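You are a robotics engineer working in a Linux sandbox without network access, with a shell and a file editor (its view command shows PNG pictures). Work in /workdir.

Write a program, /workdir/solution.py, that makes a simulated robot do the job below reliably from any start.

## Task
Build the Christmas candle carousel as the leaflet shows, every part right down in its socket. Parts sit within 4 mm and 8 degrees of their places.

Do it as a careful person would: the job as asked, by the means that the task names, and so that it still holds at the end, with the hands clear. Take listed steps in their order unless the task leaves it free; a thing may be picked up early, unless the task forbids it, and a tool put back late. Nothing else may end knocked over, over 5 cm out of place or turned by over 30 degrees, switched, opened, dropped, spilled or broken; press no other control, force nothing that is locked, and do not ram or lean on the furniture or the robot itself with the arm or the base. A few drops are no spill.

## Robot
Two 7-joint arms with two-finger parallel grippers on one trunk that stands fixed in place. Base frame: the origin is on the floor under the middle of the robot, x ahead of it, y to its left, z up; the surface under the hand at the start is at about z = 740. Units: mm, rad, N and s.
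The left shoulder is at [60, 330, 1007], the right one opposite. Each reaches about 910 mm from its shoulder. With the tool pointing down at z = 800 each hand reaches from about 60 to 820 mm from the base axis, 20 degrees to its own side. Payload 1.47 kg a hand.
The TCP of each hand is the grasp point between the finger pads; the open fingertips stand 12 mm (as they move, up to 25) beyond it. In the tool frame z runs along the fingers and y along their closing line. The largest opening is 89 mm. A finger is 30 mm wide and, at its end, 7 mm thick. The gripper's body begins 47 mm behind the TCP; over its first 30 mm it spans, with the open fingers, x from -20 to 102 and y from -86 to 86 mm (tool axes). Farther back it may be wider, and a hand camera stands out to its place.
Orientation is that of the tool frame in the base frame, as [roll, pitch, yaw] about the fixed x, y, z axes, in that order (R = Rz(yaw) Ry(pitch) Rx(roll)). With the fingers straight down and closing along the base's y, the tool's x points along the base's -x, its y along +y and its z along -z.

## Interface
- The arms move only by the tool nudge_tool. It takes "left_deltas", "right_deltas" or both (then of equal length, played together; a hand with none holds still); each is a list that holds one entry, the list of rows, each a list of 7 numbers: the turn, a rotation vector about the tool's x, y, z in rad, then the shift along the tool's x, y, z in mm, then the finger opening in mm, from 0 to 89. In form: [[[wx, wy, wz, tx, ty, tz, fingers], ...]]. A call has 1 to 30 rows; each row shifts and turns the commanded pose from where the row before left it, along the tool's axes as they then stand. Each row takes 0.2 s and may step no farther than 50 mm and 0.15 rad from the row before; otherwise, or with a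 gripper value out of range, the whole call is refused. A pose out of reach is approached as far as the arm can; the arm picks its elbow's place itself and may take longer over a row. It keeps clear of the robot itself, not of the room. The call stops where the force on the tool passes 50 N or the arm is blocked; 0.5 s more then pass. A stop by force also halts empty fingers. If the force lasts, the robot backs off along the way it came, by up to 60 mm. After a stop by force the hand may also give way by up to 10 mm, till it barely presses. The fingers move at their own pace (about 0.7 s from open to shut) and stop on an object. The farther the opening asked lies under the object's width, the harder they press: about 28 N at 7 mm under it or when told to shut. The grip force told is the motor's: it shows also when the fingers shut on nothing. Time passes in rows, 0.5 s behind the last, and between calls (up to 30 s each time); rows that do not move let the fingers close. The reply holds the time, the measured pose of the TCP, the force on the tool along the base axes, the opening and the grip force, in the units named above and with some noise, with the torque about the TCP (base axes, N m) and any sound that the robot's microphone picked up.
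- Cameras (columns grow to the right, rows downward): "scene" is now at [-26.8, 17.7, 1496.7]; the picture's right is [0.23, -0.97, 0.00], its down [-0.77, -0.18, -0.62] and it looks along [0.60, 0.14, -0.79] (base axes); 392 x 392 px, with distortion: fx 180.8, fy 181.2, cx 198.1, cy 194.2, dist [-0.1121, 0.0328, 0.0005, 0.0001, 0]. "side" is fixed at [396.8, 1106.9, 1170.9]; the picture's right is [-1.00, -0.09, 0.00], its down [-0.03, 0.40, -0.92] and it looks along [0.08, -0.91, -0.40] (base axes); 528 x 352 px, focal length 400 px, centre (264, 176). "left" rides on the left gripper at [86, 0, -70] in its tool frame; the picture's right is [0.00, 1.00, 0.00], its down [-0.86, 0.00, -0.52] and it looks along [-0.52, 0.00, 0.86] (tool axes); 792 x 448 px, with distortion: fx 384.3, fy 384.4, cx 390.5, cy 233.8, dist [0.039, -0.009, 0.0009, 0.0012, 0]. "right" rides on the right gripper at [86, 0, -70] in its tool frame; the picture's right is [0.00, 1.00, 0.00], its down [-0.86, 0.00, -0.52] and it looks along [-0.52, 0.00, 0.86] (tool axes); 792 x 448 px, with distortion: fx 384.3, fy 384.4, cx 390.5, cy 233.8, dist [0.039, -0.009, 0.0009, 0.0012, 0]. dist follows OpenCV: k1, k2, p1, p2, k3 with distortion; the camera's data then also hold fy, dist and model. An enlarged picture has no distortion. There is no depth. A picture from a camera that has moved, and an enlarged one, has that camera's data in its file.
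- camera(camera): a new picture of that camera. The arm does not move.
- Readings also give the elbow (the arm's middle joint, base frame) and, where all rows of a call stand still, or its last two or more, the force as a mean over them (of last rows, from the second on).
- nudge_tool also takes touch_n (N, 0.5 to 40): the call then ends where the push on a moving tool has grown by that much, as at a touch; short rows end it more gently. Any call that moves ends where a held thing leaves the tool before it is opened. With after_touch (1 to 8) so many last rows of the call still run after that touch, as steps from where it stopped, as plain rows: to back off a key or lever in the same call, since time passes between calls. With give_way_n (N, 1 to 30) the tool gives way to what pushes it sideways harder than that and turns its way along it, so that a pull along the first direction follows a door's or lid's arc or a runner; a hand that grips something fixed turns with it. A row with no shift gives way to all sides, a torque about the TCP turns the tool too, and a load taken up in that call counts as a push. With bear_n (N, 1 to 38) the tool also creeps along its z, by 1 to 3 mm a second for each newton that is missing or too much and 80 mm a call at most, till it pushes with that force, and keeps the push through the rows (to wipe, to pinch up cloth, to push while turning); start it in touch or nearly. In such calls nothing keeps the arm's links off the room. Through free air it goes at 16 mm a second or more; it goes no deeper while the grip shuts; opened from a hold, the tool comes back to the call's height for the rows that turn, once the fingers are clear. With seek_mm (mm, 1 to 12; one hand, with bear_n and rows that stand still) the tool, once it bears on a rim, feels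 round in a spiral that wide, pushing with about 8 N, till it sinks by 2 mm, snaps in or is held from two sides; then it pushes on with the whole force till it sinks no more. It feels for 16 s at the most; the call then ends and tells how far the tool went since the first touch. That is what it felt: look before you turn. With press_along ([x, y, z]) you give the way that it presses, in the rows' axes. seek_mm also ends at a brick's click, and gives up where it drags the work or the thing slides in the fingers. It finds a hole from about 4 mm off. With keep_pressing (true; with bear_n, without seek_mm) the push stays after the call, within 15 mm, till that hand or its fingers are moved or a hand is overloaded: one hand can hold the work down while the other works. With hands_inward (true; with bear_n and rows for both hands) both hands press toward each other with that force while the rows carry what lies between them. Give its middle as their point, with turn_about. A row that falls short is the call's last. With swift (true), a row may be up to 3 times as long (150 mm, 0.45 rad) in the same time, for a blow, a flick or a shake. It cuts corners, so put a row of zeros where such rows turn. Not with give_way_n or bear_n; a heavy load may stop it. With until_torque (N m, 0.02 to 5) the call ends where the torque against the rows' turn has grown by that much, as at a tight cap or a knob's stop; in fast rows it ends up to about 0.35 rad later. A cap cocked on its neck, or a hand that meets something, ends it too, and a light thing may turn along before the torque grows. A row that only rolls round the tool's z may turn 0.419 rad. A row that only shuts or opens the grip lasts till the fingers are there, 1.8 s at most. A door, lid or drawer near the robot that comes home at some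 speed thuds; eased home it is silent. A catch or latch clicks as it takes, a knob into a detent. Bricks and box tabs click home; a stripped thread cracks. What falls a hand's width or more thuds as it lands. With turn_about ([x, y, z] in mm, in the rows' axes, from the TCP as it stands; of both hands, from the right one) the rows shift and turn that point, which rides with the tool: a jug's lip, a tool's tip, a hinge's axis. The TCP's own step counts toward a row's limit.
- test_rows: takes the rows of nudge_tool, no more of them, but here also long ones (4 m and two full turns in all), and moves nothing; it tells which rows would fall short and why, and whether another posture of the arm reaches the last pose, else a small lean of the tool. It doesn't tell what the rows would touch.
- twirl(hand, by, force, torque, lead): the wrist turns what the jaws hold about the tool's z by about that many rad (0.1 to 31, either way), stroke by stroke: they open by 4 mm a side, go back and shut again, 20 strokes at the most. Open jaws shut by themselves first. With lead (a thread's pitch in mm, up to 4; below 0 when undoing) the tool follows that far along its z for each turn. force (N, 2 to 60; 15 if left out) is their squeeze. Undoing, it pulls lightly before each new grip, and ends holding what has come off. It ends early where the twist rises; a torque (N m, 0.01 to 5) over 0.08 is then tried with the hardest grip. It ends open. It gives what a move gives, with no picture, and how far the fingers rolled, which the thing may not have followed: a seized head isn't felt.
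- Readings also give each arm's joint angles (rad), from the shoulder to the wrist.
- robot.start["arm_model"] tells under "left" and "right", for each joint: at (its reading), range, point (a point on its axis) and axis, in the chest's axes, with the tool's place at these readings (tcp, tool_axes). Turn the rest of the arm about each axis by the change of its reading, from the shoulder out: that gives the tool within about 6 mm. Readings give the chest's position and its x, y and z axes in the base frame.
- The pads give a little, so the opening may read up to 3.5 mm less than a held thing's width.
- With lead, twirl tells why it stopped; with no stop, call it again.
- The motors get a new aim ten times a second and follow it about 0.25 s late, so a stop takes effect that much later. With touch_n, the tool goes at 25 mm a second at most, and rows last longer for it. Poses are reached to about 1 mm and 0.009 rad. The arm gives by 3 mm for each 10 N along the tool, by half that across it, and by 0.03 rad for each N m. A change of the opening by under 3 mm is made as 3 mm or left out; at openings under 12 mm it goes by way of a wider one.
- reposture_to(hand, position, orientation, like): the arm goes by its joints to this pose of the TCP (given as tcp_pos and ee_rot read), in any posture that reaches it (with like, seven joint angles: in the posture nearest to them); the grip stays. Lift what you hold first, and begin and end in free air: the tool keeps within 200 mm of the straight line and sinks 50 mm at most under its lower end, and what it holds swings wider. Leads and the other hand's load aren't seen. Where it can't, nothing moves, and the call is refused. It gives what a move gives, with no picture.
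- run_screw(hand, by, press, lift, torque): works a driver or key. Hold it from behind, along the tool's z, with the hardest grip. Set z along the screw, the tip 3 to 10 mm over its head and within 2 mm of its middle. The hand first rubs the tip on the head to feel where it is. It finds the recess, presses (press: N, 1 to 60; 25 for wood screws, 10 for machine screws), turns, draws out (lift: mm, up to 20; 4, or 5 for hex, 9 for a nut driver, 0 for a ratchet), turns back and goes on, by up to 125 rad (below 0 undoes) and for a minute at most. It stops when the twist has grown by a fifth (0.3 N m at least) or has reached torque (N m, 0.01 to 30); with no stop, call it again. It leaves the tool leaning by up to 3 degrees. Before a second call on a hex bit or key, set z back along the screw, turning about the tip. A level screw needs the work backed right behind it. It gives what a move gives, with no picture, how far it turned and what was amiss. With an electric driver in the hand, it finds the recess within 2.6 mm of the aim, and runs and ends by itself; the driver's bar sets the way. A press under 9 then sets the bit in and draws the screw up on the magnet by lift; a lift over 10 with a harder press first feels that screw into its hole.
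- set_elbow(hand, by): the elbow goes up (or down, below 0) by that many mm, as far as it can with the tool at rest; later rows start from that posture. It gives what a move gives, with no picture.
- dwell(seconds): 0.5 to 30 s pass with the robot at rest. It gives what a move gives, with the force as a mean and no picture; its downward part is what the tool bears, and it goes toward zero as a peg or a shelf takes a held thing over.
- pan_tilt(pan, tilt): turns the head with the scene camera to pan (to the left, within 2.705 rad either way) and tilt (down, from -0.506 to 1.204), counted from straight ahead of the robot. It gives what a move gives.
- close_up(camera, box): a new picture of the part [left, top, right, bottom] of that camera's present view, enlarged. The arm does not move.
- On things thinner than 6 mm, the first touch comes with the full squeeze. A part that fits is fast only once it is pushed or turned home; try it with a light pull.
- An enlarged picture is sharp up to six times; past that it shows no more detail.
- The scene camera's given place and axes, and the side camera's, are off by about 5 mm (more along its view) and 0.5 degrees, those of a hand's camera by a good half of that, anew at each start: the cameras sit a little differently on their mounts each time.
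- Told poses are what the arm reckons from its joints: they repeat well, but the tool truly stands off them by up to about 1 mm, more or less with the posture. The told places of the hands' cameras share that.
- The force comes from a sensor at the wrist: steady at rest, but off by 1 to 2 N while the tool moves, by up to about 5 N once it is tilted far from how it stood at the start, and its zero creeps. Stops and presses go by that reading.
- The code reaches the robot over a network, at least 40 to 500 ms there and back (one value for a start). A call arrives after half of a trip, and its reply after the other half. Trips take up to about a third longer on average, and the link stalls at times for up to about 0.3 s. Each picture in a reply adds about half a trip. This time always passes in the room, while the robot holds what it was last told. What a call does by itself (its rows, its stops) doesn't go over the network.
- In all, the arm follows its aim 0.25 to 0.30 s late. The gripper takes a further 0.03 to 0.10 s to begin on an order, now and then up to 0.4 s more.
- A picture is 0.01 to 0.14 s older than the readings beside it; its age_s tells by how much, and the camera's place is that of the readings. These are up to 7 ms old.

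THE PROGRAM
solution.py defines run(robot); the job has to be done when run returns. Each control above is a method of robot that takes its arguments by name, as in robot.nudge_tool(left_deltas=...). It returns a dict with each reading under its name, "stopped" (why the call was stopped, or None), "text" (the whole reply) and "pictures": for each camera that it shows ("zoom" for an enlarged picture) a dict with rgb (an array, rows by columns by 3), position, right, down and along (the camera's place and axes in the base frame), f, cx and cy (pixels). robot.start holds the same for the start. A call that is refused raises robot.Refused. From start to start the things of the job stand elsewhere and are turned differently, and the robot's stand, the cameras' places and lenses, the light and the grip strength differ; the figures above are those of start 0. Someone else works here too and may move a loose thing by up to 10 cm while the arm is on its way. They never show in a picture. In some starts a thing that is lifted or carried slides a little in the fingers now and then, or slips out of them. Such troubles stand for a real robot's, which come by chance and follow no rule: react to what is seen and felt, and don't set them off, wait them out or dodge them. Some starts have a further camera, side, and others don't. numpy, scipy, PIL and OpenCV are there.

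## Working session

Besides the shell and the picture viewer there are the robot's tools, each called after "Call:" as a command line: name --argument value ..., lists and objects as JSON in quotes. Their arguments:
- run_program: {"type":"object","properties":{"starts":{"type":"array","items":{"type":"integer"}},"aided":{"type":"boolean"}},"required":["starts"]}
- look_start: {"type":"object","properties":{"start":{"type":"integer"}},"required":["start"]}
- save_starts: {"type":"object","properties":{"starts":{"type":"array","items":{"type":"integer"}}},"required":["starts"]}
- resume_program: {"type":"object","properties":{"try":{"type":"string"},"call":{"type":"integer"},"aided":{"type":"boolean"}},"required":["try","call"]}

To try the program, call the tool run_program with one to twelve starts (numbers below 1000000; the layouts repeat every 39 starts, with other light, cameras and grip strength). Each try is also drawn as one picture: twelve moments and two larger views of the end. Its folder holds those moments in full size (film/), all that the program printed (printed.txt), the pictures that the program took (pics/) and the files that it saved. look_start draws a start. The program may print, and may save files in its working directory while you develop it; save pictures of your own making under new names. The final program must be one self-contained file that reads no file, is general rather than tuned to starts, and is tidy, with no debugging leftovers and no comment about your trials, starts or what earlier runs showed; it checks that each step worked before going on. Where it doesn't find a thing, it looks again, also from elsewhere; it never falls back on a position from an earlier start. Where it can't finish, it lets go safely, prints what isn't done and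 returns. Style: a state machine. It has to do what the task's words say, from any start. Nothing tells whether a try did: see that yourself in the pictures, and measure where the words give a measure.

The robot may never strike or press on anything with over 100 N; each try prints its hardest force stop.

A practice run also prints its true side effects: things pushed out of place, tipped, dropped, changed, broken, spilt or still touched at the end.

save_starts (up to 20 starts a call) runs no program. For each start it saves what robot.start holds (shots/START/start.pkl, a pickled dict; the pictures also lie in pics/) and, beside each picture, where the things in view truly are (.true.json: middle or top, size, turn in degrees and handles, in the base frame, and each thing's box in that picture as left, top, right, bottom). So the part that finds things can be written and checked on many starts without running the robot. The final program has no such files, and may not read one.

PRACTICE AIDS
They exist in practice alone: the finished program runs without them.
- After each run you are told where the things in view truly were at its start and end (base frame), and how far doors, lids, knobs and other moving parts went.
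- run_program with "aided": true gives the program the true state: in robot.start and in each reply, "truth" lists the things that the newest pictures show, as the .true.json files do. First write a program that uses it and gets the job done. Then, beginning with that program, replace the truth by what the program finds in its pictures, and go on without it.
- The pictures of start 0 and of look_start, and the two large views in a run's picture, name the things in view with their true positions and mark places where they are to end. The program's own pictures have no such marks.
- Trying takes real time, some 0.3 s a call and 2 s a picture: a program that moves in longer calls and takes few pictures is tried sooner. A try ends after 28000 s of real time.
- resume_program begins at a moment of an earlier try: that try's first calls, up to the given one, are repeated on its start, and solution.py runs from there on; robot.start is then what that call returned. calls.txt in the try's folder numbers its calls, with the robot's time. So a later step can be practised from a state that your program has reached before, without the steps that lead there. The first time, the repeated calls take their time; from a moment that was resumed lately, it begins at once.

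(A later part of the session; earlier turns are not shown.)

```bash
cd /workdir && cat src/f_plan.py
```

```text
# ---------------------------------------------------------------- keeping clear

# The gripper's palm, body, plug, camera bracket and camera, on the side of positive y.
HAND_BOXES = [((-20, 20), (0, 52), (-75, -47)), ((-38, 38), (0, 54), (-150, -75)), ((-56, -30), (0, 18), (-123, -81)),
              ((38, 90), (0, 9), (-125, -88)), ((74, 114), (0, 24), (-102, -64))]
FAR = 30.0
TALLEST = 260.0


def hand_boxes(gap):
    return np.array(finger_boxes(gap)[:5] + HAND_BOXES, np.float32)


def hand_corners(gap):
    corners = np.array([corner for box in hand_boxes(gap) for corner in itertools.product(*box)])
    return np.vstack([corners, corners * [1, -1, 1]])


def carried(poses, points):
    """The points as they lie at each of the poses."""
    return points @ poses[:, :3, :3].transpose(0, 2, 1) + poses[:, None, :3, 3]


def within(points, low, high):
    return np.logical_and.reduce([(points[:, d] > low[d]) & (points[:, d] < high[d]) for d in range(3)])


def hand_distance(poses, gap, cloud):
    """How near the hand comes to a cloud of points at each pose, up to FAR."""
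    boxes, corners = hand_boxes(gap), carried(poses, hand_corners(gap))
    low, high = boxes[..., 0], boxes[..., 1]
    cloud = cloud[within(cloud, corners.min((0, 1)) - FAR, corners.max((0, 1)) + FAR)]
    out = np.full(len(poses), FAR)
    for k, pose in enumerate(poses):
        local = ((cloud - pose[:3, 3]) @ pose[:3, :3]).astype(np.float32)
        local[:, 1] = np.abs(local[:, 1])
        local = local[within(local, low.min(0) - FAR, high.max(0) + FAR)]
        if len(local):
            squares = sum(np.maximum(np.maximum(low[:, d, None] - local[:, d], local[:, d] - high[:, d, None]), 0) ** 2
                          for d in range(3))
            out[k] = min(FAR, np.sqrt(squares.min()))
    return out


def arm_spheres(kinematics, q):
    """Centres and radii of spheres that enclose the arm and its hand; the first two are at the shoulder."""
    R, p, points, axes = kinematics.forward(q)
    shoulder, elbow, wrist = points[:, 1], points[:, 3], points[:, 5]
    forearm = axes[:, 4] * np.sign(np.sum(axes[:, 4] * (wrist - elbow), 1))[:, None]
    spheres = [(shoulder, 100), (shoulder - 150 * Z, 80), ((shoulder + elbow) / 2, 95), (elbow, 100)]
    spheres += [(wrist - d * forearm, 58) for d in (0, 60, 120, 180, 240)]
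    spheres += [(wrist + d * axes[:, 5], 50) for d in (-45, 45)]
    spheres += [(p - d * R[:, :, 2], 46) for d in (175, 225, 265)]
    spheres += [(p + R @ at, radius) for at, radius in (((0, 0, -90), 90), ((90, 0, -85), 40), ((0, 0, -10), 60))]
    return np.stack([centre for centre, _ in spheres], 1), np.array([radius for _, radius in spheres])


class Obstacles:
    """What one arm has to keep clear of: the things on the table, the table, walls behind it and the other arm."""

    def __init__(self, scene, arm, *without):
        self.arm = arm
        self.cloud = scene.cloud(*without)
        self.level = TABLE_Z if scene.things else TABLE_Z + TALLEST
        self.tree = cKDTree(self.cloud)
        across = np.array([-np.inf, np.inf]) if scene.table is None else scene.table[:, 1]
        self.walls = (across.min() - 100, across.max() + 100)
        other = arm.other
        centres, self.other_radii = arm_spheres(other.kinematics, np.array([other.joints if other.parked is None
                                                                           else other.parked]))
        self.other = centres[0]

    def room(self, q):
        """The room round the arm's links in each posture."""
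        centres, radii = arm_spheres(self.arm.kinematics, q)
        apart = np.linalg.norm(centres[:, :, None] - self.other, axis=3) - radii[:, None] - self.other_radii
        own = np.linalg.norm(centres[:, 9:, None] - centres[:, None, :2], axis=3) - radii[9:, None] - radii[:2]
        walls = np.minimum(centres[..., 1] - self.walls[0], self.walls[1] - centres[..., 1]) - radii
        links = centres[:, 2:-3]
        things = np.minimum(self.tree.query(links, distance_upper_bound=100 + FAR)[0], links[..., 2] - self.level)
        return np.minimum.reduce([apart.min((1, 2)) - 20, own.min((1, 2)), walls.min(1), (things - radii[2:-3]).min(1)])

    def hand(self, poses, gap):
        return hand_distance(poses, gap, self.cloud)

    def load(self, poses, points):
        """The room round points that ride with the tool."""
        world = carried(poses, points)
        return np.minimum(self.tree.query(world, distance_upper_bound=FAR)[0], world[..., 2] - TABLE_Z).min(1)


def height_over_table(poses, gap):
    return carried(poses, hand_corners(gap))[..., 2].min(1) - TABLE_Z


# ---------------------------------------------------------------- ways through the air

def plan_way(obstacles, start, goal, gap, load=None):
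    """Tool poses that lead from one posture to another, as low and short as is safe, or None."""
    kinematics = obstacles.arm.kinematics

    def room(q):
        poses = kinematics.poses(q)
        amounts = [obstacles.room(q), obstacles.hand(poses, gap), height_over_table(poses, gap) + TABLE_Z - obstacles.level]
        if load is not None:
            amounts.append(obstacles.load(poses, load))
        return np.minimum.reduce(amounts)

    ends, end_room = kinematics.poses(np.array([start, goal])), room(np.array([start, goal]))
    if end_room[1] < 0:
        return None
    probes = np.array([(0, 0, 25), (110, 0, -70)] + ([] if load is None else [load[load[:, 2].argmax()]]))

    def is_free(a, b):
        trace = carried(kinematics.poses(np.linspace(a, b, 9)), probes)
        length = np.linalg.norm(np.diff(trace, axis=0), axis=2).sum(0).max()
        q = np.linspace(a, b, int(length / 12) + 3)
        for part in (q[2::5], q):
            away = np.linalg.norm(carried(kinematics.poses(part), probes)[:, None] - carried(ends, probes), axis=3).max(2)
            needed = np.minimum(np.min(np.minimum(0.75 * end_room, end_room) - 0.5 + 0.12 * away, axis=1), 22)
            if np.any(room(part) < needed):
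                return False
        return True

    def exits(q, pose):
        inward = unit((kinematics.shoulder - pose[:3, 3]) * [1, 1, 0])
        shifts = [up * Z + side for up in (0, 45, 90, 140, 200, 270, 340)
                  for side in (0 * Z, -70 * pose[:3, 2], 60 * inward, 150 * inward) if pose[2, 3] + up < 1200 or up == 0]
        found, reached = kinematics.solve([shifted(pose, shift) for shift in shifts], np.tile(q, (len(shifts), 1)))
        found[0], reached[0] = q, True
        return [(found[k], norm(shifts[k])) for k in np.nonzero(reached)[0] if k == 0 or is_free(q, found[k])]

    if is_free(start, goal):
        corners = [start, goal]
    else:
        pairs = sorted(itertools.product(exits(start, ends[0]), exits(goal, ends[1])),
                       key=lambda pair: np.hypot(pair[0][1], pair[1][1]))
        corners = next(([start, a, b, goal] for (a, _), (b, _) in pairs if is_free(a, b)), None)
        if corners is None:
            return None
    legs = [np.linspace(a, b, int(np.abs(b - a).max() / 0.11) + 2)
            for a, b in zip(corners, corners[1:]) if np.any(a != b)]
    return list(kinematics.poses(np.vstack(legs or [goal]))[1:])


# ---------------------------------------------------------------- grips

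class Grip:
    """Where the tool stands in a part's axes, how wide the part is there, and how poor a hold that is."""

    def __init__(self, pose, width, opening, cost):
        self.pose, self.width, self.opening, self.cost = pose, width, opening, cost


# For each kind: the points to pinch, the camera's azimuths there, the widest that the pads may meet,
# and how much wider the fingers open.
PINCHES = {
    BASE: ([(0, 0, 34)], [0], 16.5, 14),
    TURNTABLE: ([(0, 0, z) for z in (167, 130, 90)], [0], 5, 16),
    TREE: ([(0, 0, z) for z in (15, 22, 28)], [0], 27.5, 10),
    POST: ([(0, 0, z) for z in (113, 67)], [0], 16.5, 12),
    CROSS: ([(*(33 * heading(PI / 4))[:2], 6)], [PI / 4, -3 * PI / 4], 16.5, 12),
    CANDLE: ([(0, 0, z) for z in (56, 45)], [0], 14.5, 11),
    HUB: ([(0, 0, 10)], [0], 56.5, 14),
    VANE: ([(x, 0, 6) for x in (11, 6)], [PI, 0], 8.2, 8)}
LEANS = (-75, -60, -45, -30, -20, -10, 0, 10, 20, 30, 45, 60, 75, 90)


@functools.lru_cache(maxsize=None)
def grips_of(kind):
    """The sound grips on a kind of part, best first."""
    pinches, azimuths, widest, extra = PINCHES[kind]
    points = kind.mesh.surface(2 if kind is BASE else 1)[0]
    coarse = kind.mesh.surface(3)[0]
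    found = []
    for pinch, azimuth, lean, depth in itertools.product(pinches, azimuths, LEANS, (17, 12, 8, 5, 3, 1.5, 0, -3)):
        R = tool_axes(azimuth, np.radians(lean))
        tip = fingertip(widest) - 1.6
        pose = frame(pinch - R[:, 2] * (tip - depth), R)
        x, y, z = apply(inv(pose), points).T
        inset = np.minimum.reduce([14.3 - np.abs(x), tip - z, z - tip + 35])
        between = (inset > 0) & (np.abs(y) < widest / 2 + extra / 2)
        width = 2 * np.abs(y[between]).max(initial=0)
        touch = between & (np.abs(y) > width / 2 - 0.3)
        nearby = (inset > -2) & (np.abs(y) < widest / 2 + extra / 2)
        if (0.8 * widest < width < widest and inset[touch].max() > 2.5 and 2 * np.abs(y[nearby]).max() < width + 0.4
                and hand_distance(pose[None], width + extra, coarse)[0] > 3.4):
            cost = 4 / inset[touch].max() + 8 / (np.hypot(np.ptp(x[touch]), np.ptp(z[touch])) + 3)
            cost += (lean / 40) ** 2 + 0.3 * pinches.index(pinch) + (kind is VANE) * 1.5 * azimuths.index(azimuth)
            found.append(Grip(pose, width, width + extra, cost))
    kept = []
    for grip in sorted(found, key=lambda grip: grip.cost):
        if all(np.abs((grip.pose - other.pose) * [20, 20, 20, 1]).max() > 1.4 for other in kept):
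            kept.append(grip)
    return kept


def makeshift_grips(kind):
    """Grips that do for a short carry: a vane's neck may also be pinched by its edges."""
    grips = list(grips_of(kind))
    for grip, roll in itertools.product(grips_of(kind), np.radians([-15, 15, 30, 45]) if kind is VANE else ()):
        width = 7.9 * np.cos(roll) + 11.65 * abs(np.sin(roll))
        grips.append(Grip(turned(grip.pose, X * roll, 6 * Z), width, width + 8, grip.cost + 1 + 2 * abs(roll)))
    return sorted(grips, key=lambda grip: grip.cost)


def equivalents(kind, pose):
    """The poses that a hand cannot tell from this one."""
    if kind is VANE:
        return [pose]
    if kind is CROSS:
        return [pose @ flat(0, 0, 0, k * PI / 2) for k in range(4)]
    if pose[2, 2] < 0.99:
        pose = pose @ flat(0, 0, 0, bearing_of(pose[2, :3]))
    flips = [np.eye(4), frame((0, 0, 134), rot(Y * PI))] if kind is POST and abs(pose[2, 2]) < 0.9 else [np.eye(4)]
    return [pose @ flip @ flat(0, 0, 0, k * PI / 12) for flip in flips for k in range(24)]


class Stance:
    """A tool pose at a part, and the posture rise mm above it; index tells which of the part's poses it is for."""

    def __init__(self, index, part, tool, above, rise, cost):
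        self.index, self.part, self.tool, self.above, self.rise, self.cost = index, part, tool, above, rise, cost


def stances(obstacles, parts, grip, rise, penalties=0.0, best_only=True):
    """The ways to have this grip on a part in these poses, coming from rise mm above, best first."""
    kinematics = obstacles.arm.kinematics
    tools = np.array(parts) @ grip.pose
    low = height_over_table(tools, grip.width)
    wrist = np.linalg.norm(tools[:, :3, 3] - 247 * tools[:, :3, 2] - kinematics.shoulder, axis=1)
    k = np.nonzero((low > 1.2) & (wrist < 735) & (tools[:, 2, 2] < -0.15))[0]
    if len(k):
        k = k[obstacles.hand(tools[k], grip.opening) > 2.5]
    if len(k) == 0:
        return []
    raised = tools[k] + frame(rise * Z) - np.eye(4)
    q, reached = kinematics.solve(tools[k])
    above, reached_above = kinematics.solve(raised, q, rounds=10)
    cost = np.maximum(kinematics.strain(q), kinematics.strain(above)) + (1.5 / np.maximum(low, 1) + penalties)[k]
    found = []
    for j in sorted(np.nonzero(reached & reached_above)[0], key=lambda j: cost[j]):
        if best_only and found and cost[j] + 0.2 > found[0].cost:
            break
        line = np.linspace(tools[k[j]], raised[j], int(rise / 12) + 2)
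        room = min(obstacles.hand(line, grip.opening).min(), obstacles.room(np.array([q[j], above[j]])).min())
        if room > 2.5:
            found.append(Stance(k[j], parts[k[j]], tools[k[j]], above[j], rise, cost[j] + 8 / room - 8 / FAR))
            found.sort(key=lambda stance: stance.cost)
    return found


class Transfer:
    def __init__(self, thing, arm, grip, pick, place):
        self.thing, self.arm, self.grip, self.pick, self.place = thing, arm, grip, pick, place
        self.cost = grip.cost + pick.cost + place.cost


def plan_transfer(scene, arms, thing, grips, goals, rise, penalties=0.0):
    """The best way for one hand to take a thing and put it in one of the goal poses, or None."""
    best = None
    sources = equivalents(thing.kind, thing.pose)
    obstacles = {arm: Obstacles(scene, arm, thing) for arm in arms}
    for grip, arm in itertools.product(grips, arms):
        if best and best.cost < 1.5 * grip.cost + 0.5 * (best.cost - best.grip.cost) - 0.5 * best.grip.cost:
            break
        for pick in stances(obstacles[arm], sources, grip, 45)[:1]:
            for place in stances(obstacles[arm], goals, grip, rise, penalties)[:1]:
                best = min(filter(None, [best, Transfer(thing, arm, grip, pick, place)]), key=lambda t: t.cost)
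    return best


def free_spots(scene, thing, radius):
    """A grid of places on the table, and the room round a circle of this radius at each."""
    low, high = scene.table.min(0), scene.table.max(0)
    grid = np.array(list(itertools.product(np.arange(low[0], high[0], 12), np.arange(low[1], high[1], 12))))
    room = cKDTree(scene.cloud(thing)[:, :2]).query(grid)[0]
    return grid, np.minimum(room, [scene.on_table(spot) + 15 for spot in grid]) - radius


def distances(arms, spots):
    return [np.linalg.norm(spots - arm.kinematics.shoulder[:2], axis=1) for arm in arms]


def table_poses(scene, arms, thing, rest):
    """Free poses just over the table for a thing that rests so, twelve turns at each place."""
    middle = apply(rest, thing.kind.mesh.middle) * [1, 1, 0]
    grid, room = free_spots(scene, thing, np.linalg.norm((apply(rest, thing.kind.mesh.V) - middle)[:, :2], axis=1).max())
    far = distances(arms, grid)
    merit = np.minimum(room, 45) - 0.25 * sum(np.maximum(0, d - 560) + np.maximum(0, 420 - d) for d in far)
    merit[room < 8] = -np.inf
    spots = []
    while len(spots) < 6 and merit.max() > -np.inf:
        spots.append(grid[merit.argmax()])
        merit[np.linalg.norm(grid - spots[-1], axis=1) < 90] = -np.inf
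    return [flat(*spot, TABLE_Z, k * PI / 6) @ frame(-middle) @ rest for spot in spots for k in range(12)]


def plan_relay(scene, arms, thing, goals, rise, penalties=0.0):
    """Free poses on the table from which a hand could go on to the goals, and the cost of going on."""
    kind = thing.kind
    rest = kind.rests[0][0]
    poses = table_poses(scene, arms, thing, rest)
    costs = np.full(len(poses), np.inf)
    for arm in arms if poses else ():
        obstacles, useful = Obstacles(scene, arm, thing), 0
        for grip in grips_of(kind):
            for place in stances(obstacles, goals, grip, rise, penalties)[:1]:
                picks = stances(obstacles, poses, grip, 45, best_only=False)
                useful += bool(picks)
                for pick in picks:
                    costs[pick.index] = min(costs[pick.index], grip.cost + pick.cost + place.cost)
            if useful == 3:
                break
    if kind.period == 0 and rest[2, 2] > 0.999 or kind in (HUB, TURNTABLE):
        costs = np.repeat(costs.reshape(-1, 12).min(1), 12)
    return [shifted(pose, 2 * Z) for pose, cost in zip(poses, costs) if cost < np.inf], costs[costs < np.inf]


def better_base_poses(scene, arms):
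    """Poses of the base that both hands would reach clearly better than where it stands, or none."""
    base = scene.one(BASE)
    grid, room = free_spots(scene, base, 100)
    spots = np.vstack([base.pose[:2, 3], grid[room > 12]])
    left, right = distances(arms, spots)
    cost = np.maximum(0, np.minimum(left, right) - 550) / 20 + np.maximum(0, left - 570) / 25
    cost += np.clip((right - 600) / 30, 0, 2.5) + np.maximum(0, 450 - np.minimum(left, right)) / 20
    cost[1:] += 2 + 25 / room[room > 12] + np.linalg.norm(spots[1:] - spots[0], axis=1) / 150
    best = cost.argmin()
    if best == 0:
        return []
    nearer = arms[int(right[best] < left[best])].kinematics.shoulder
    return [flat(*spots[best], TABLE_Z, bearing_of(spots[best] - nearer[:2]) + PI / 4 + k * PI / 2) for k in range(4)]


def plan_looks(obstacles, point, distance, gap):
    """Free tool poses from which the camera looks at a point, each with its posture and a cost."""
    arm = obstacles.arm
    tools = []
    for azimuth, lean in itertools.product(np.arange(0, 2 * PI, PI / 8), np.radians([-15, 0, 15, 30, 50])):
        R = tool_axes(azimuth, lean)
        tools.append(frame(point - R @ apply(arm.mount, (0, -0.15 * distance, distance)), R))
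    tools = np.array(tools)
    q, reached = arm.kinematics.solve(tools)
    room = np.minimum.reduce([obstacles.room(q), obstacles.hand(tools, gap), height_over_table(tools, gap)])
    cost = arm.kinematics.strain(q) + 0.2 * np.abs(q - arm.joints).max(1)
    return [(tools[k], q[k], cost[k]) for k in np.nonzero(reached & (room > 20))[0]]
```

```bash
cd /workdir && cat src/h_job.py
```

```text
# ---------------------------------------------------------------- the job

class State(enum.Enum):
    START = enum.auto()
    SURVEY = enum.auto()
    CHOOSE = enum.auto()
    PICK = enum.auto()
    CARRY = enum.auto()
    INSERT = enum.auto()
    SET_DOWN = enum.auto()
    RELEASE = enum.auto()
    RECOVER = enum.auto()
    INSPECT = enum.auto()
    GIVE_UP = enum.auto()
    REPORT = enum.auto()
    DONE = enum.auto()


def hover_height(kind):
    """How far over its seat a part is brought before it is lined up; the cross has the shaft to clear."""
    return 80.0 if kind is CROSS else SEATS[kind].depth + 25.0


class Job:
    """The state machine: each state is a method that returns the next state."""

    PATIENCE = 9

    def __init__(self, robot):
        readings = dict(robot.start)
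        self.refused = robot.Refused
        self.arms = [Arm(robot, side, readings) for side in PARKING]
        self.arms[0].other, self.arms[1].other = self.arms[::-1]
        self.scene = Scene()
        self.plan = None
        self.relay = False
        self.seat = None
        self.built = 0
        self.setbacks = 0
        self.carries = 0

    def step(self, state):
        try:
            return getattr(self, state.name.lower())()
        except (Trouble, self.refused) as trouble:
            print(f'{state.name}: {trouble}')
            self.setbacks += 1
            if state is State.GIVE_UP:
                return State.REPORT
            return State.RECOVER if self.setbacks < self.PATIENCE else State.GIVE_UP

    def start(self):
        for arm in self.arms:
            glide(arm, shifted(arm.pose, Z * max(0, 1080 - arm.pose[2, 3])))
        for arm in self.arms:
            park(self.scene, arm)
        return State.SURVEY

    def look_again(self):
        scene = self.scene
        views = look_over_table(scene, self.arms, max(0, self.setbacks - 1))
        if len(views) < 4:
            raise Trouble('the table cannot be looked over')
        if scene.table is None:
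            calibrate(scene, views)
        scene.review(views, *[arm.held for arm in self.arms])
        scene.search(views)
        note('   scene', *[f'{t}{"*" if t.holder else ""};' for t in scene.things])  # DBG

    def survey(self):
        self.look_again()
        lacking = [kind.name for kind in self.scene.missing() if kind is BASE or kind in SEATS]
        if BASE.name in lacking or lacking and self.setbacks < 2:
            raise Trouble(f'not found: {", ".join(lacking)}')
        if any(arm.held for arm in self.arms):
            return State.SET_DOWN if self.relay or self.carries > 1 else State.CARRY
        return State.CHOOSE

    def goals(self, kind):
        """The poses to which a part of this kind may go next, and the number of each one's seat."""
        seats = self.scene.free_seats(kind)
        if not seats:
            raise Trouble(f'there is no seat for a {kind.name}')
        if kind is not VANE:
            shoulders = np.array([arm.kinematics.shoulder for arm in self.arms])
            k = max(seats, key=lambda k: np.linalg.norm(seats[k][:3, 3] - shoulders, axis=1).min())
            seats = {k: seats[k]}
        return zip(*[(pose, k) for k, seat in seats.items() for pose in equivalents(kind, seat)])

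    def transfers(self, kind):
        """The moves that would bring the next step on, best first, each with whether it ends on the table."""
        scene, arms = self.scene, self.arms
        base = scene.one(BASE)
        if not scene.riders(base):
            for pose in better_base_poses(scene, arms)[:1]:
                yield plan_transfer(scene, arms, base, grips_of(BASE), equivalents(BASE, pose), 30), True
        goals, _ = self.goals(kind)
        for thing in scene.loose(kind):
            yield plan_transfer(scene, arms, thing, grips_of(kind), goals, hover_height(kind)), False
        for thing in scene.loose(kind):
            poses, costs = plan_relay(scene, arms, thing, goals, hover_height(kind))
            if poses:
                yield plan_transfer(scene, arms, thing, makeshift_grips(kind), poses, 30, costs), True

    def choose(self):
        wanting = self.scene.wanting()
        built = sum(kind.count - wanting.get(kind, 0) for kind in SEATS)
        if built > self.built:
            self.built, self.setbacks = built, 0
        if not wanting:
            return State.INSPECT
        kind = next(iter(wanting))
        for self.plan, self.relay in self.transfers(kind):
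            if self.plan:
                return State.PICK
        raise Trouble(f'no hand can take a {kind.name} to its seat')

    def pick(self):
        scene, plan = self.scene, self.plan
        arm, thing, grip = plan.arm, plan.thing, plan.grip
        note('   plan', thing, arm.side, 'relay' * self.relay, 'lean', round(np.degrees(np.arctan2(grip.pose[2, 0], -grip.pose[2, 2]))), 'cost', round(plan.cost, 1))  # DBG
        if thing.kind.period == 0:
            thing.pose = plan.pick.part
        travel(scene, arm, shifted(plan.pick.tool, Z * plan.pick.rise), plan.pick.above, grip.opening)
        view = arm.photo()
        find_again(scene, thing, [view], 8)
        check_surroundings(scene, view, thing)
        tool = nearest_fit(thing.kind, thing.pose, plan.pick.part) @ grip.pose
        arm.settle(shifted(tool, Z * (plan.pick.rise - 6)), tolerance=0.5)
        stopped = arm.shift(Z * (tool - arm.pose)[2, 3], step=5, touch_n=6)
        note('   down', (arm.pose - tool)[:3, 3].round(2), arm.force, stopped)  # DBG
        if stopped and arm.off(tool)[0] > 2.5:
            raise Trouble(f'the fingers met something over the {thing}')
        rack, empty = scene.rack_of(thing), arm.weight()
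        arm.grip(max(0.0, grip.width - 8), still=3)
        note('   grip', arm.gap, round(grip.width, 1), arm.reading('grasp_force'), arm.force)  # DBG
        if not -4 < arm.gap - grip.width < 2.5:
            raise Trouble(f'the fingers did not shut on the {thing}')
        error = inv(arm.pose) @ tool
        centred = frame(error[:3, 3] * [1, 0, 1], rot(Y * rotvec(error[:3, :3])))
        arm.held, arm.hold, arm.width = thing, centred @ inv(tool) @ thing.pose, arm.gap
        lifted = shifted(arm.aim, Z * plan.pick.rise)
        if rack:
            draw_from_rack(arm, rack, empty)
        glide(arm, lifted, step=8)
        note('   lifted', arm.gap, arm.force, round(-empty - arm.force[2], 1))  # DBG
        measure_hold(scene, arm)
        self.carries = 0
        return State.SET_DOWN if self.relay else State.CARRY

    def places(self, poses, rise):
        """The ways to bring the held part to these poses as it sits in the fingers, best first."""
        arm, grip = self.plan.arm, self.plan.grip
        return stances(Obstacles(self.scene, arm, arm.held), poses, Grip(inv(arm.hold), grip.width, grip.opening, 0), rise)

    def carry(self):
        arm = self.plan.arm
        self.carries += 1
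        goals, numbers = self.goals(arm.held.kind)
        for place in self.places(goals, hover_height(arm.held.kind))[:1]:
            self.plan.place, self.seat = place, numbers[place.index]
            travel(self.scene, arm, shifted(place.tool, Z * place.rise), place.above)
            return State.INSERT
        self.setbacks += 1
        return State.SET_DOWN

    def insert(self):
        scene, arm = self.scene, self.plan.arm
        thing, seats = arm.held, SEATS[arm.held.kind]
        holder = scene.one(seats.holder)
        measure_hold(scene, arm)
        view = arm.photo()
        find_again(scene, holder, [view], 8)
        check_surroundings(scene, view, thing, holder)
        if thing.kind is CROSS:
            thread_cross(scene, arm)
        enter(scene, arm, holder, seats.poses[self.seat], seats.depth)
        return State.RELEASE

    def set_down(self):
        scene, plan = self.scene, self.plan
        arm, thing = plan.arm, plan.thing
        planned = [nearest_fit(thing.kind, plan.place.part, plan.place.tool @ arm.hold)] if self.relay else []
        as_held = frame((0, 0, -np.min(thing.kind.mesh.V @ thing.pose[2, :3])), thing.pose[:3, :3])
        options = (self.places(poses, 30) for poses in (planned, table_poses(scene, self.arms, thing, as_held)) if poses)
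        place = next((found[0] for found in options if found), None)
        if place is None:
            raise Trouble(f'there is no place to set the {thing.kind.name} down')
        self.relay, plan.place = True, place
        travel(scene, arm, shifted(place.tool, Z * place.rise), place.above)
        glide(arm, shifted(place.tool, 10 * Z))
        stopped = arm.move(shifted(place.tool, -5 * Z), step=2, touch_n=3)
        note('   down', (arm.pose - place.tool)[:3, 3].round(2), arm.force, stopped)  # DBG
        return State.RELEASE

    def release(self):
        scene, plan = self.scene, self.plan
        arm, thing = plan.arm, plan.thing
        arm.held = None
        arm.grip(plan.grip.opening)
        glide(arm, shifted(arm.aim, Z * max(plan.place.rise, 35)), step=10)
        view = arm.photo()
        if self.relay:
            find_again(scene, thing, [view], 8)
            return State.CHOOSE
        thing.holder = scene.one(SEATS[thing.kind].holder)
        thing.pose = nearest_fit(thing.kind, thing.holder.pose @ SEATS[thing.kind].poses[self.seat], thing.pose)
        find_again(scene, thing.holder, [view], 6)
        find_again(scene, thing, [view], 6)
        scene.assign(thing)
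        seat = scene.one(SEATS[thing.kind].holder).pose @ SEATS[thing.kind].poses[self.seat]  # DBG
        error = inv(nearest_fit(thing.kind, seat, thing.pose)) @ thing.pose  # DBG
        note('   seated', thing.kind.name, thing.seat, error[:3, 3].round(2), np.degrees(rotvec(error[:3, :3])).round(1))  # DBG
        if thing.seat is None:
            raise Trouble(f'the {thing} does not sit right')
        return State.CHOOSE

    def recover(self):
        """Frees the hand that was at work, keeping a part that it holds, before everything is looked at anew."""
        for arm in self.arms:
            if arm.pose[2, 3] < 1040:
                arm.aim = arm.pose
                if not arm.held:
                    arm.grip(max(arm.gap, self.plan.grip.opening if self.plan else 0))
                arm.shift(45 * Z, step=8, touch_n=10)
        return State.SURVEY

    def inspect(self):
        self.look_again()
        if self.scene.wanting():
            self.setbacks += 1
            return State.CHOOSE if self.setbacks < self.PATIENCE and self.scene.one(BASE) else State.GIVE_UP
        for arm in self.arms:
            park(self.scene, arm)
        return State.REPORT

    def give_up(self):
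        if any(arm.held for arm in self.arms):
            self.relay = False
            self.set_down()
            self.plan.arm.held = None
        self.recover()
        for arm in self.arms:
            park(self.scene, arm)
        return State.REPORT

    def report(self):
        wanting = ', '.join(f'{count} x {kind.name}' for kind, count in self.scene.wanting().items())
        print(f'Not done, still to be built in: {wanting}' if wanting else 'The carousel is built.')
        return State.DONE


def run(robot):
    job, state = Job(robot), State.START
    while state is not State.DONE:
        checkpoint(job, state)  # DBG
        state = job.step(state)
```

Call:
run_program --starts '[31,9]'

```text
start 31: the program ran to its end; ended at 1658 s after 764 calls; force stops 0; side effects: none; picture: runs/023_start31/film.png
truly, at the start (base frame, mm): carousel base middle [468.0, -47.0, 761.0], turned -17.0 degrees; carousel post middle [558.0, 300.0, 814.0], turned -94.0 degrees; small red candle middle [510.0, 304.0, 783.0], turned -94.0 degrees; carousel post middle [554.0, 254.0, 814.0], turned -94.0 degrees; small red candle middle [506.0, 258.0, 783.0], turned -94.0 degrees; carousel post middle [551.0, 209.0, 814.0], turned -94.0 degrees; small red candle middle [503.0, 212.0, 783.0], turned -94.0 degrees; carousel post middle [547.0, 163.0, 814.0], turned -94.0 degrees; small red candle middle [499.0, 166.0, 783.0], turned -94.0 degrees; carousel turntable middle [286.0, 146.0, 832.0], turned -89.0 degrees; little fir tree middle [322.0, -428.0, 769.0], turned 66.0 degrees; little fir tree middle [255.0, -9.0, 769.0], turned -39.0 degrees; little fir tree middle [281.0, -319.0, 769.0], turned 63.0 degrees; carousel cross middle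 [318.0, 324.0, 746.0], turned -179.0 degrees; carousel hub middle [296.0, -520.0, 750.0], turned 33.0 degrees; carousel vane middle [427.0, -319.0, 762.0], turned 95.0 degrees
truly, at the end (base frame, mm): carousel base middle [469.0, -46.0, 761.0], turned -15.0 degrees; carousel post middle [409.0, -80.0, 829.0], turned -120.0 degrees; small red candle middle [447.0, -129.0, 798.0], turned 166.0 degrees; carousel post middle [503.0, -106.0, 829.0], turned -14.0 degrees; small red candle middle [387.0, -24.0, 798.0], turned 151.0 degrees; carousel post middle [435.0, 14.0, 829.0], turned -117.0 degrees; small red candle middle [490.0, 36.0, 798.0], turned 60.0 degrees; carousel post middle [529.0, -12.0, 829.0], turned -43.0 degrees; small red candle middle [551.0, -68.0, 798.0], turned -13.0 degrees; carousel turntable middle [470.0, -46.0, 852.0], turned -119.0 degrees; little fir tree middle [497.0, -62.0, 819.0], turned 55.0 degrees; little fir tree middle [443.0, -63.0, 820.0], turned -111.0 degrees; little fir tree middle [469.0, -14.0, 820.0], turned 143.0 degrees; carousel cross middle [469.0, -46.0, 890.0], turned 165.0 degrees; carousel hub middle [470.0, -46.0, 941.0], turned 106.0 degrees; carousel vane middle [450.0, 21.0, 951.0], turned 106.0 degrees
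[128] PICK: there is no free way for the left hand
[562] PICK: the fingers did not shut on the vane at [301, 39, 758]
[604] PICK: the fingers did not shut on the vane at [301, 38, 758]
[636] PICK: the vane at [748, -321, 746] is not where it was
[668] PICK: the fingers met something over the vane at [749, -321, 745]
[725] PICK: the fingers did not shut on the vane at [569, -229, 746]
[760] PICK: the fingers did not shut on the vane at [357, -278, 746]
[764] Not done, still to be built in: 3 x vane

start 9: the program ran to its end; ended at 1892 s after 787 calls; force stops 0; side effects: none; picture: runs/023_start9/film.png
truly, at the start (base frame, mm): carousel base middle [479.0, 197.0, 761.0], turned -75.0 degrees; carousel post middle [596.0, 502.0, 814.0], turned -91.0 degrees; small red candle middle [548.0, 503.0, 783.0], turned -91.0 degrees; carousel post middle [595.0, 456.0, 814.0], turned -91.0 degrees; small red candle middle [547.0, 457.0, 783.0], turned -91.0 degrees; carousel post middle [594.0, 410.0, 814.0], turned -91.0 degrees; small red candle middle [546.0, 411.0, 783.0], turned -91.0 degrees; carousel post middle [593.0, 364.0, 814.0], turned -91.0 degrees; small red candle middle [545.0, 365.0, 783.0], turned -91.0 degrees; carousel turntable middle [743.0, 519.0, 832.0], turned -69.0 degrees; little fir tree middle [527.0, -225.0, 769.0], turned 131.0 degrees; little fir tree middle [307.0, 50.0, 769.0], turned 28.0 degrees; little fir tree middle [306.0, 127.0, 769.0], turned 47.0 degrees; carousel cross middle [428.0, 524.0, 746.0], turned 99.0 degrees; carousel hub middle [372.0, -95.0, 750.0], turned -31.0 degrees; carousel vane middle [456.0, -256.0, 746.0], turned -116.0 degrees
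truly, at the end (base frame, mm): carousel base middle [479.0, 197.0, 761.0], turned -75.0 degrees; carousel post middle [419.0, 231.0, 829.0], turned -90.0 degrees; small red candle middle [561.0, 218.0, 798.0], turned -137.0 degrees; carousel post middle [539.0, 162.0, 829.0], turned -178.0 degrees; small red candle middle [457.0, 279.0, 798.0], turned -65.0 degrees; carousel post middle [445.0, 136.0, 829.0], turned -91.0 degrees; small red candle middle [397.0, 174.0, 798.0], turned 102.0 degrees; carousel post middle [514.0, 256.0, 829.0], turned -163.0 degrees; small red candle middle [502.0, 114.0, 798.0], turned 108.0 degrees; carousel turntable middle [479.0, 196.0, 852.0], turned -107.0 degrees; little fir tree middle [456.0, 175.0, 819.0], turned -37.0 degrees; little fir tree middle [472.0, 226.0, 820.0], turned -176.0 degrees; little fir tree middle [509.0, 187.0, 819.0], turned 69.0 degrees; carousel cross middle [480.0, 197.0, 890.0], turned 15.0 degrees; carousel hub middle [479.0, 195.0, 941.0], turned -1.0 degrees; carousel vane middle [513.0, 135.0, 949.0], turned -60.0 degrees
[98] PICK: the right hand did not arrive: stopped in row 10 (right hand): the arm was blocked; the commanded pose is now the measured o
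[446] PICK: the vane at [331, -233, 746] is not where it was
[481] PICK: the fingers did not shut on the vane at [332, -232, 746]
[596] PICK: there is no free way for the left hand
[621] PICK: there is no free way for the left hand
[649] PICK: there is no free way for the left hand
[678] PICK: there is no free way for the left hand
[707] PICK: there is no free way for the left hand
[730] PICK: there is no free way for the left hand
[760] PICK: there is no free way for the left hand
[787] PICK: there is no free way for the left hand
[787] Not done, still to be built in: 2 x vane
```

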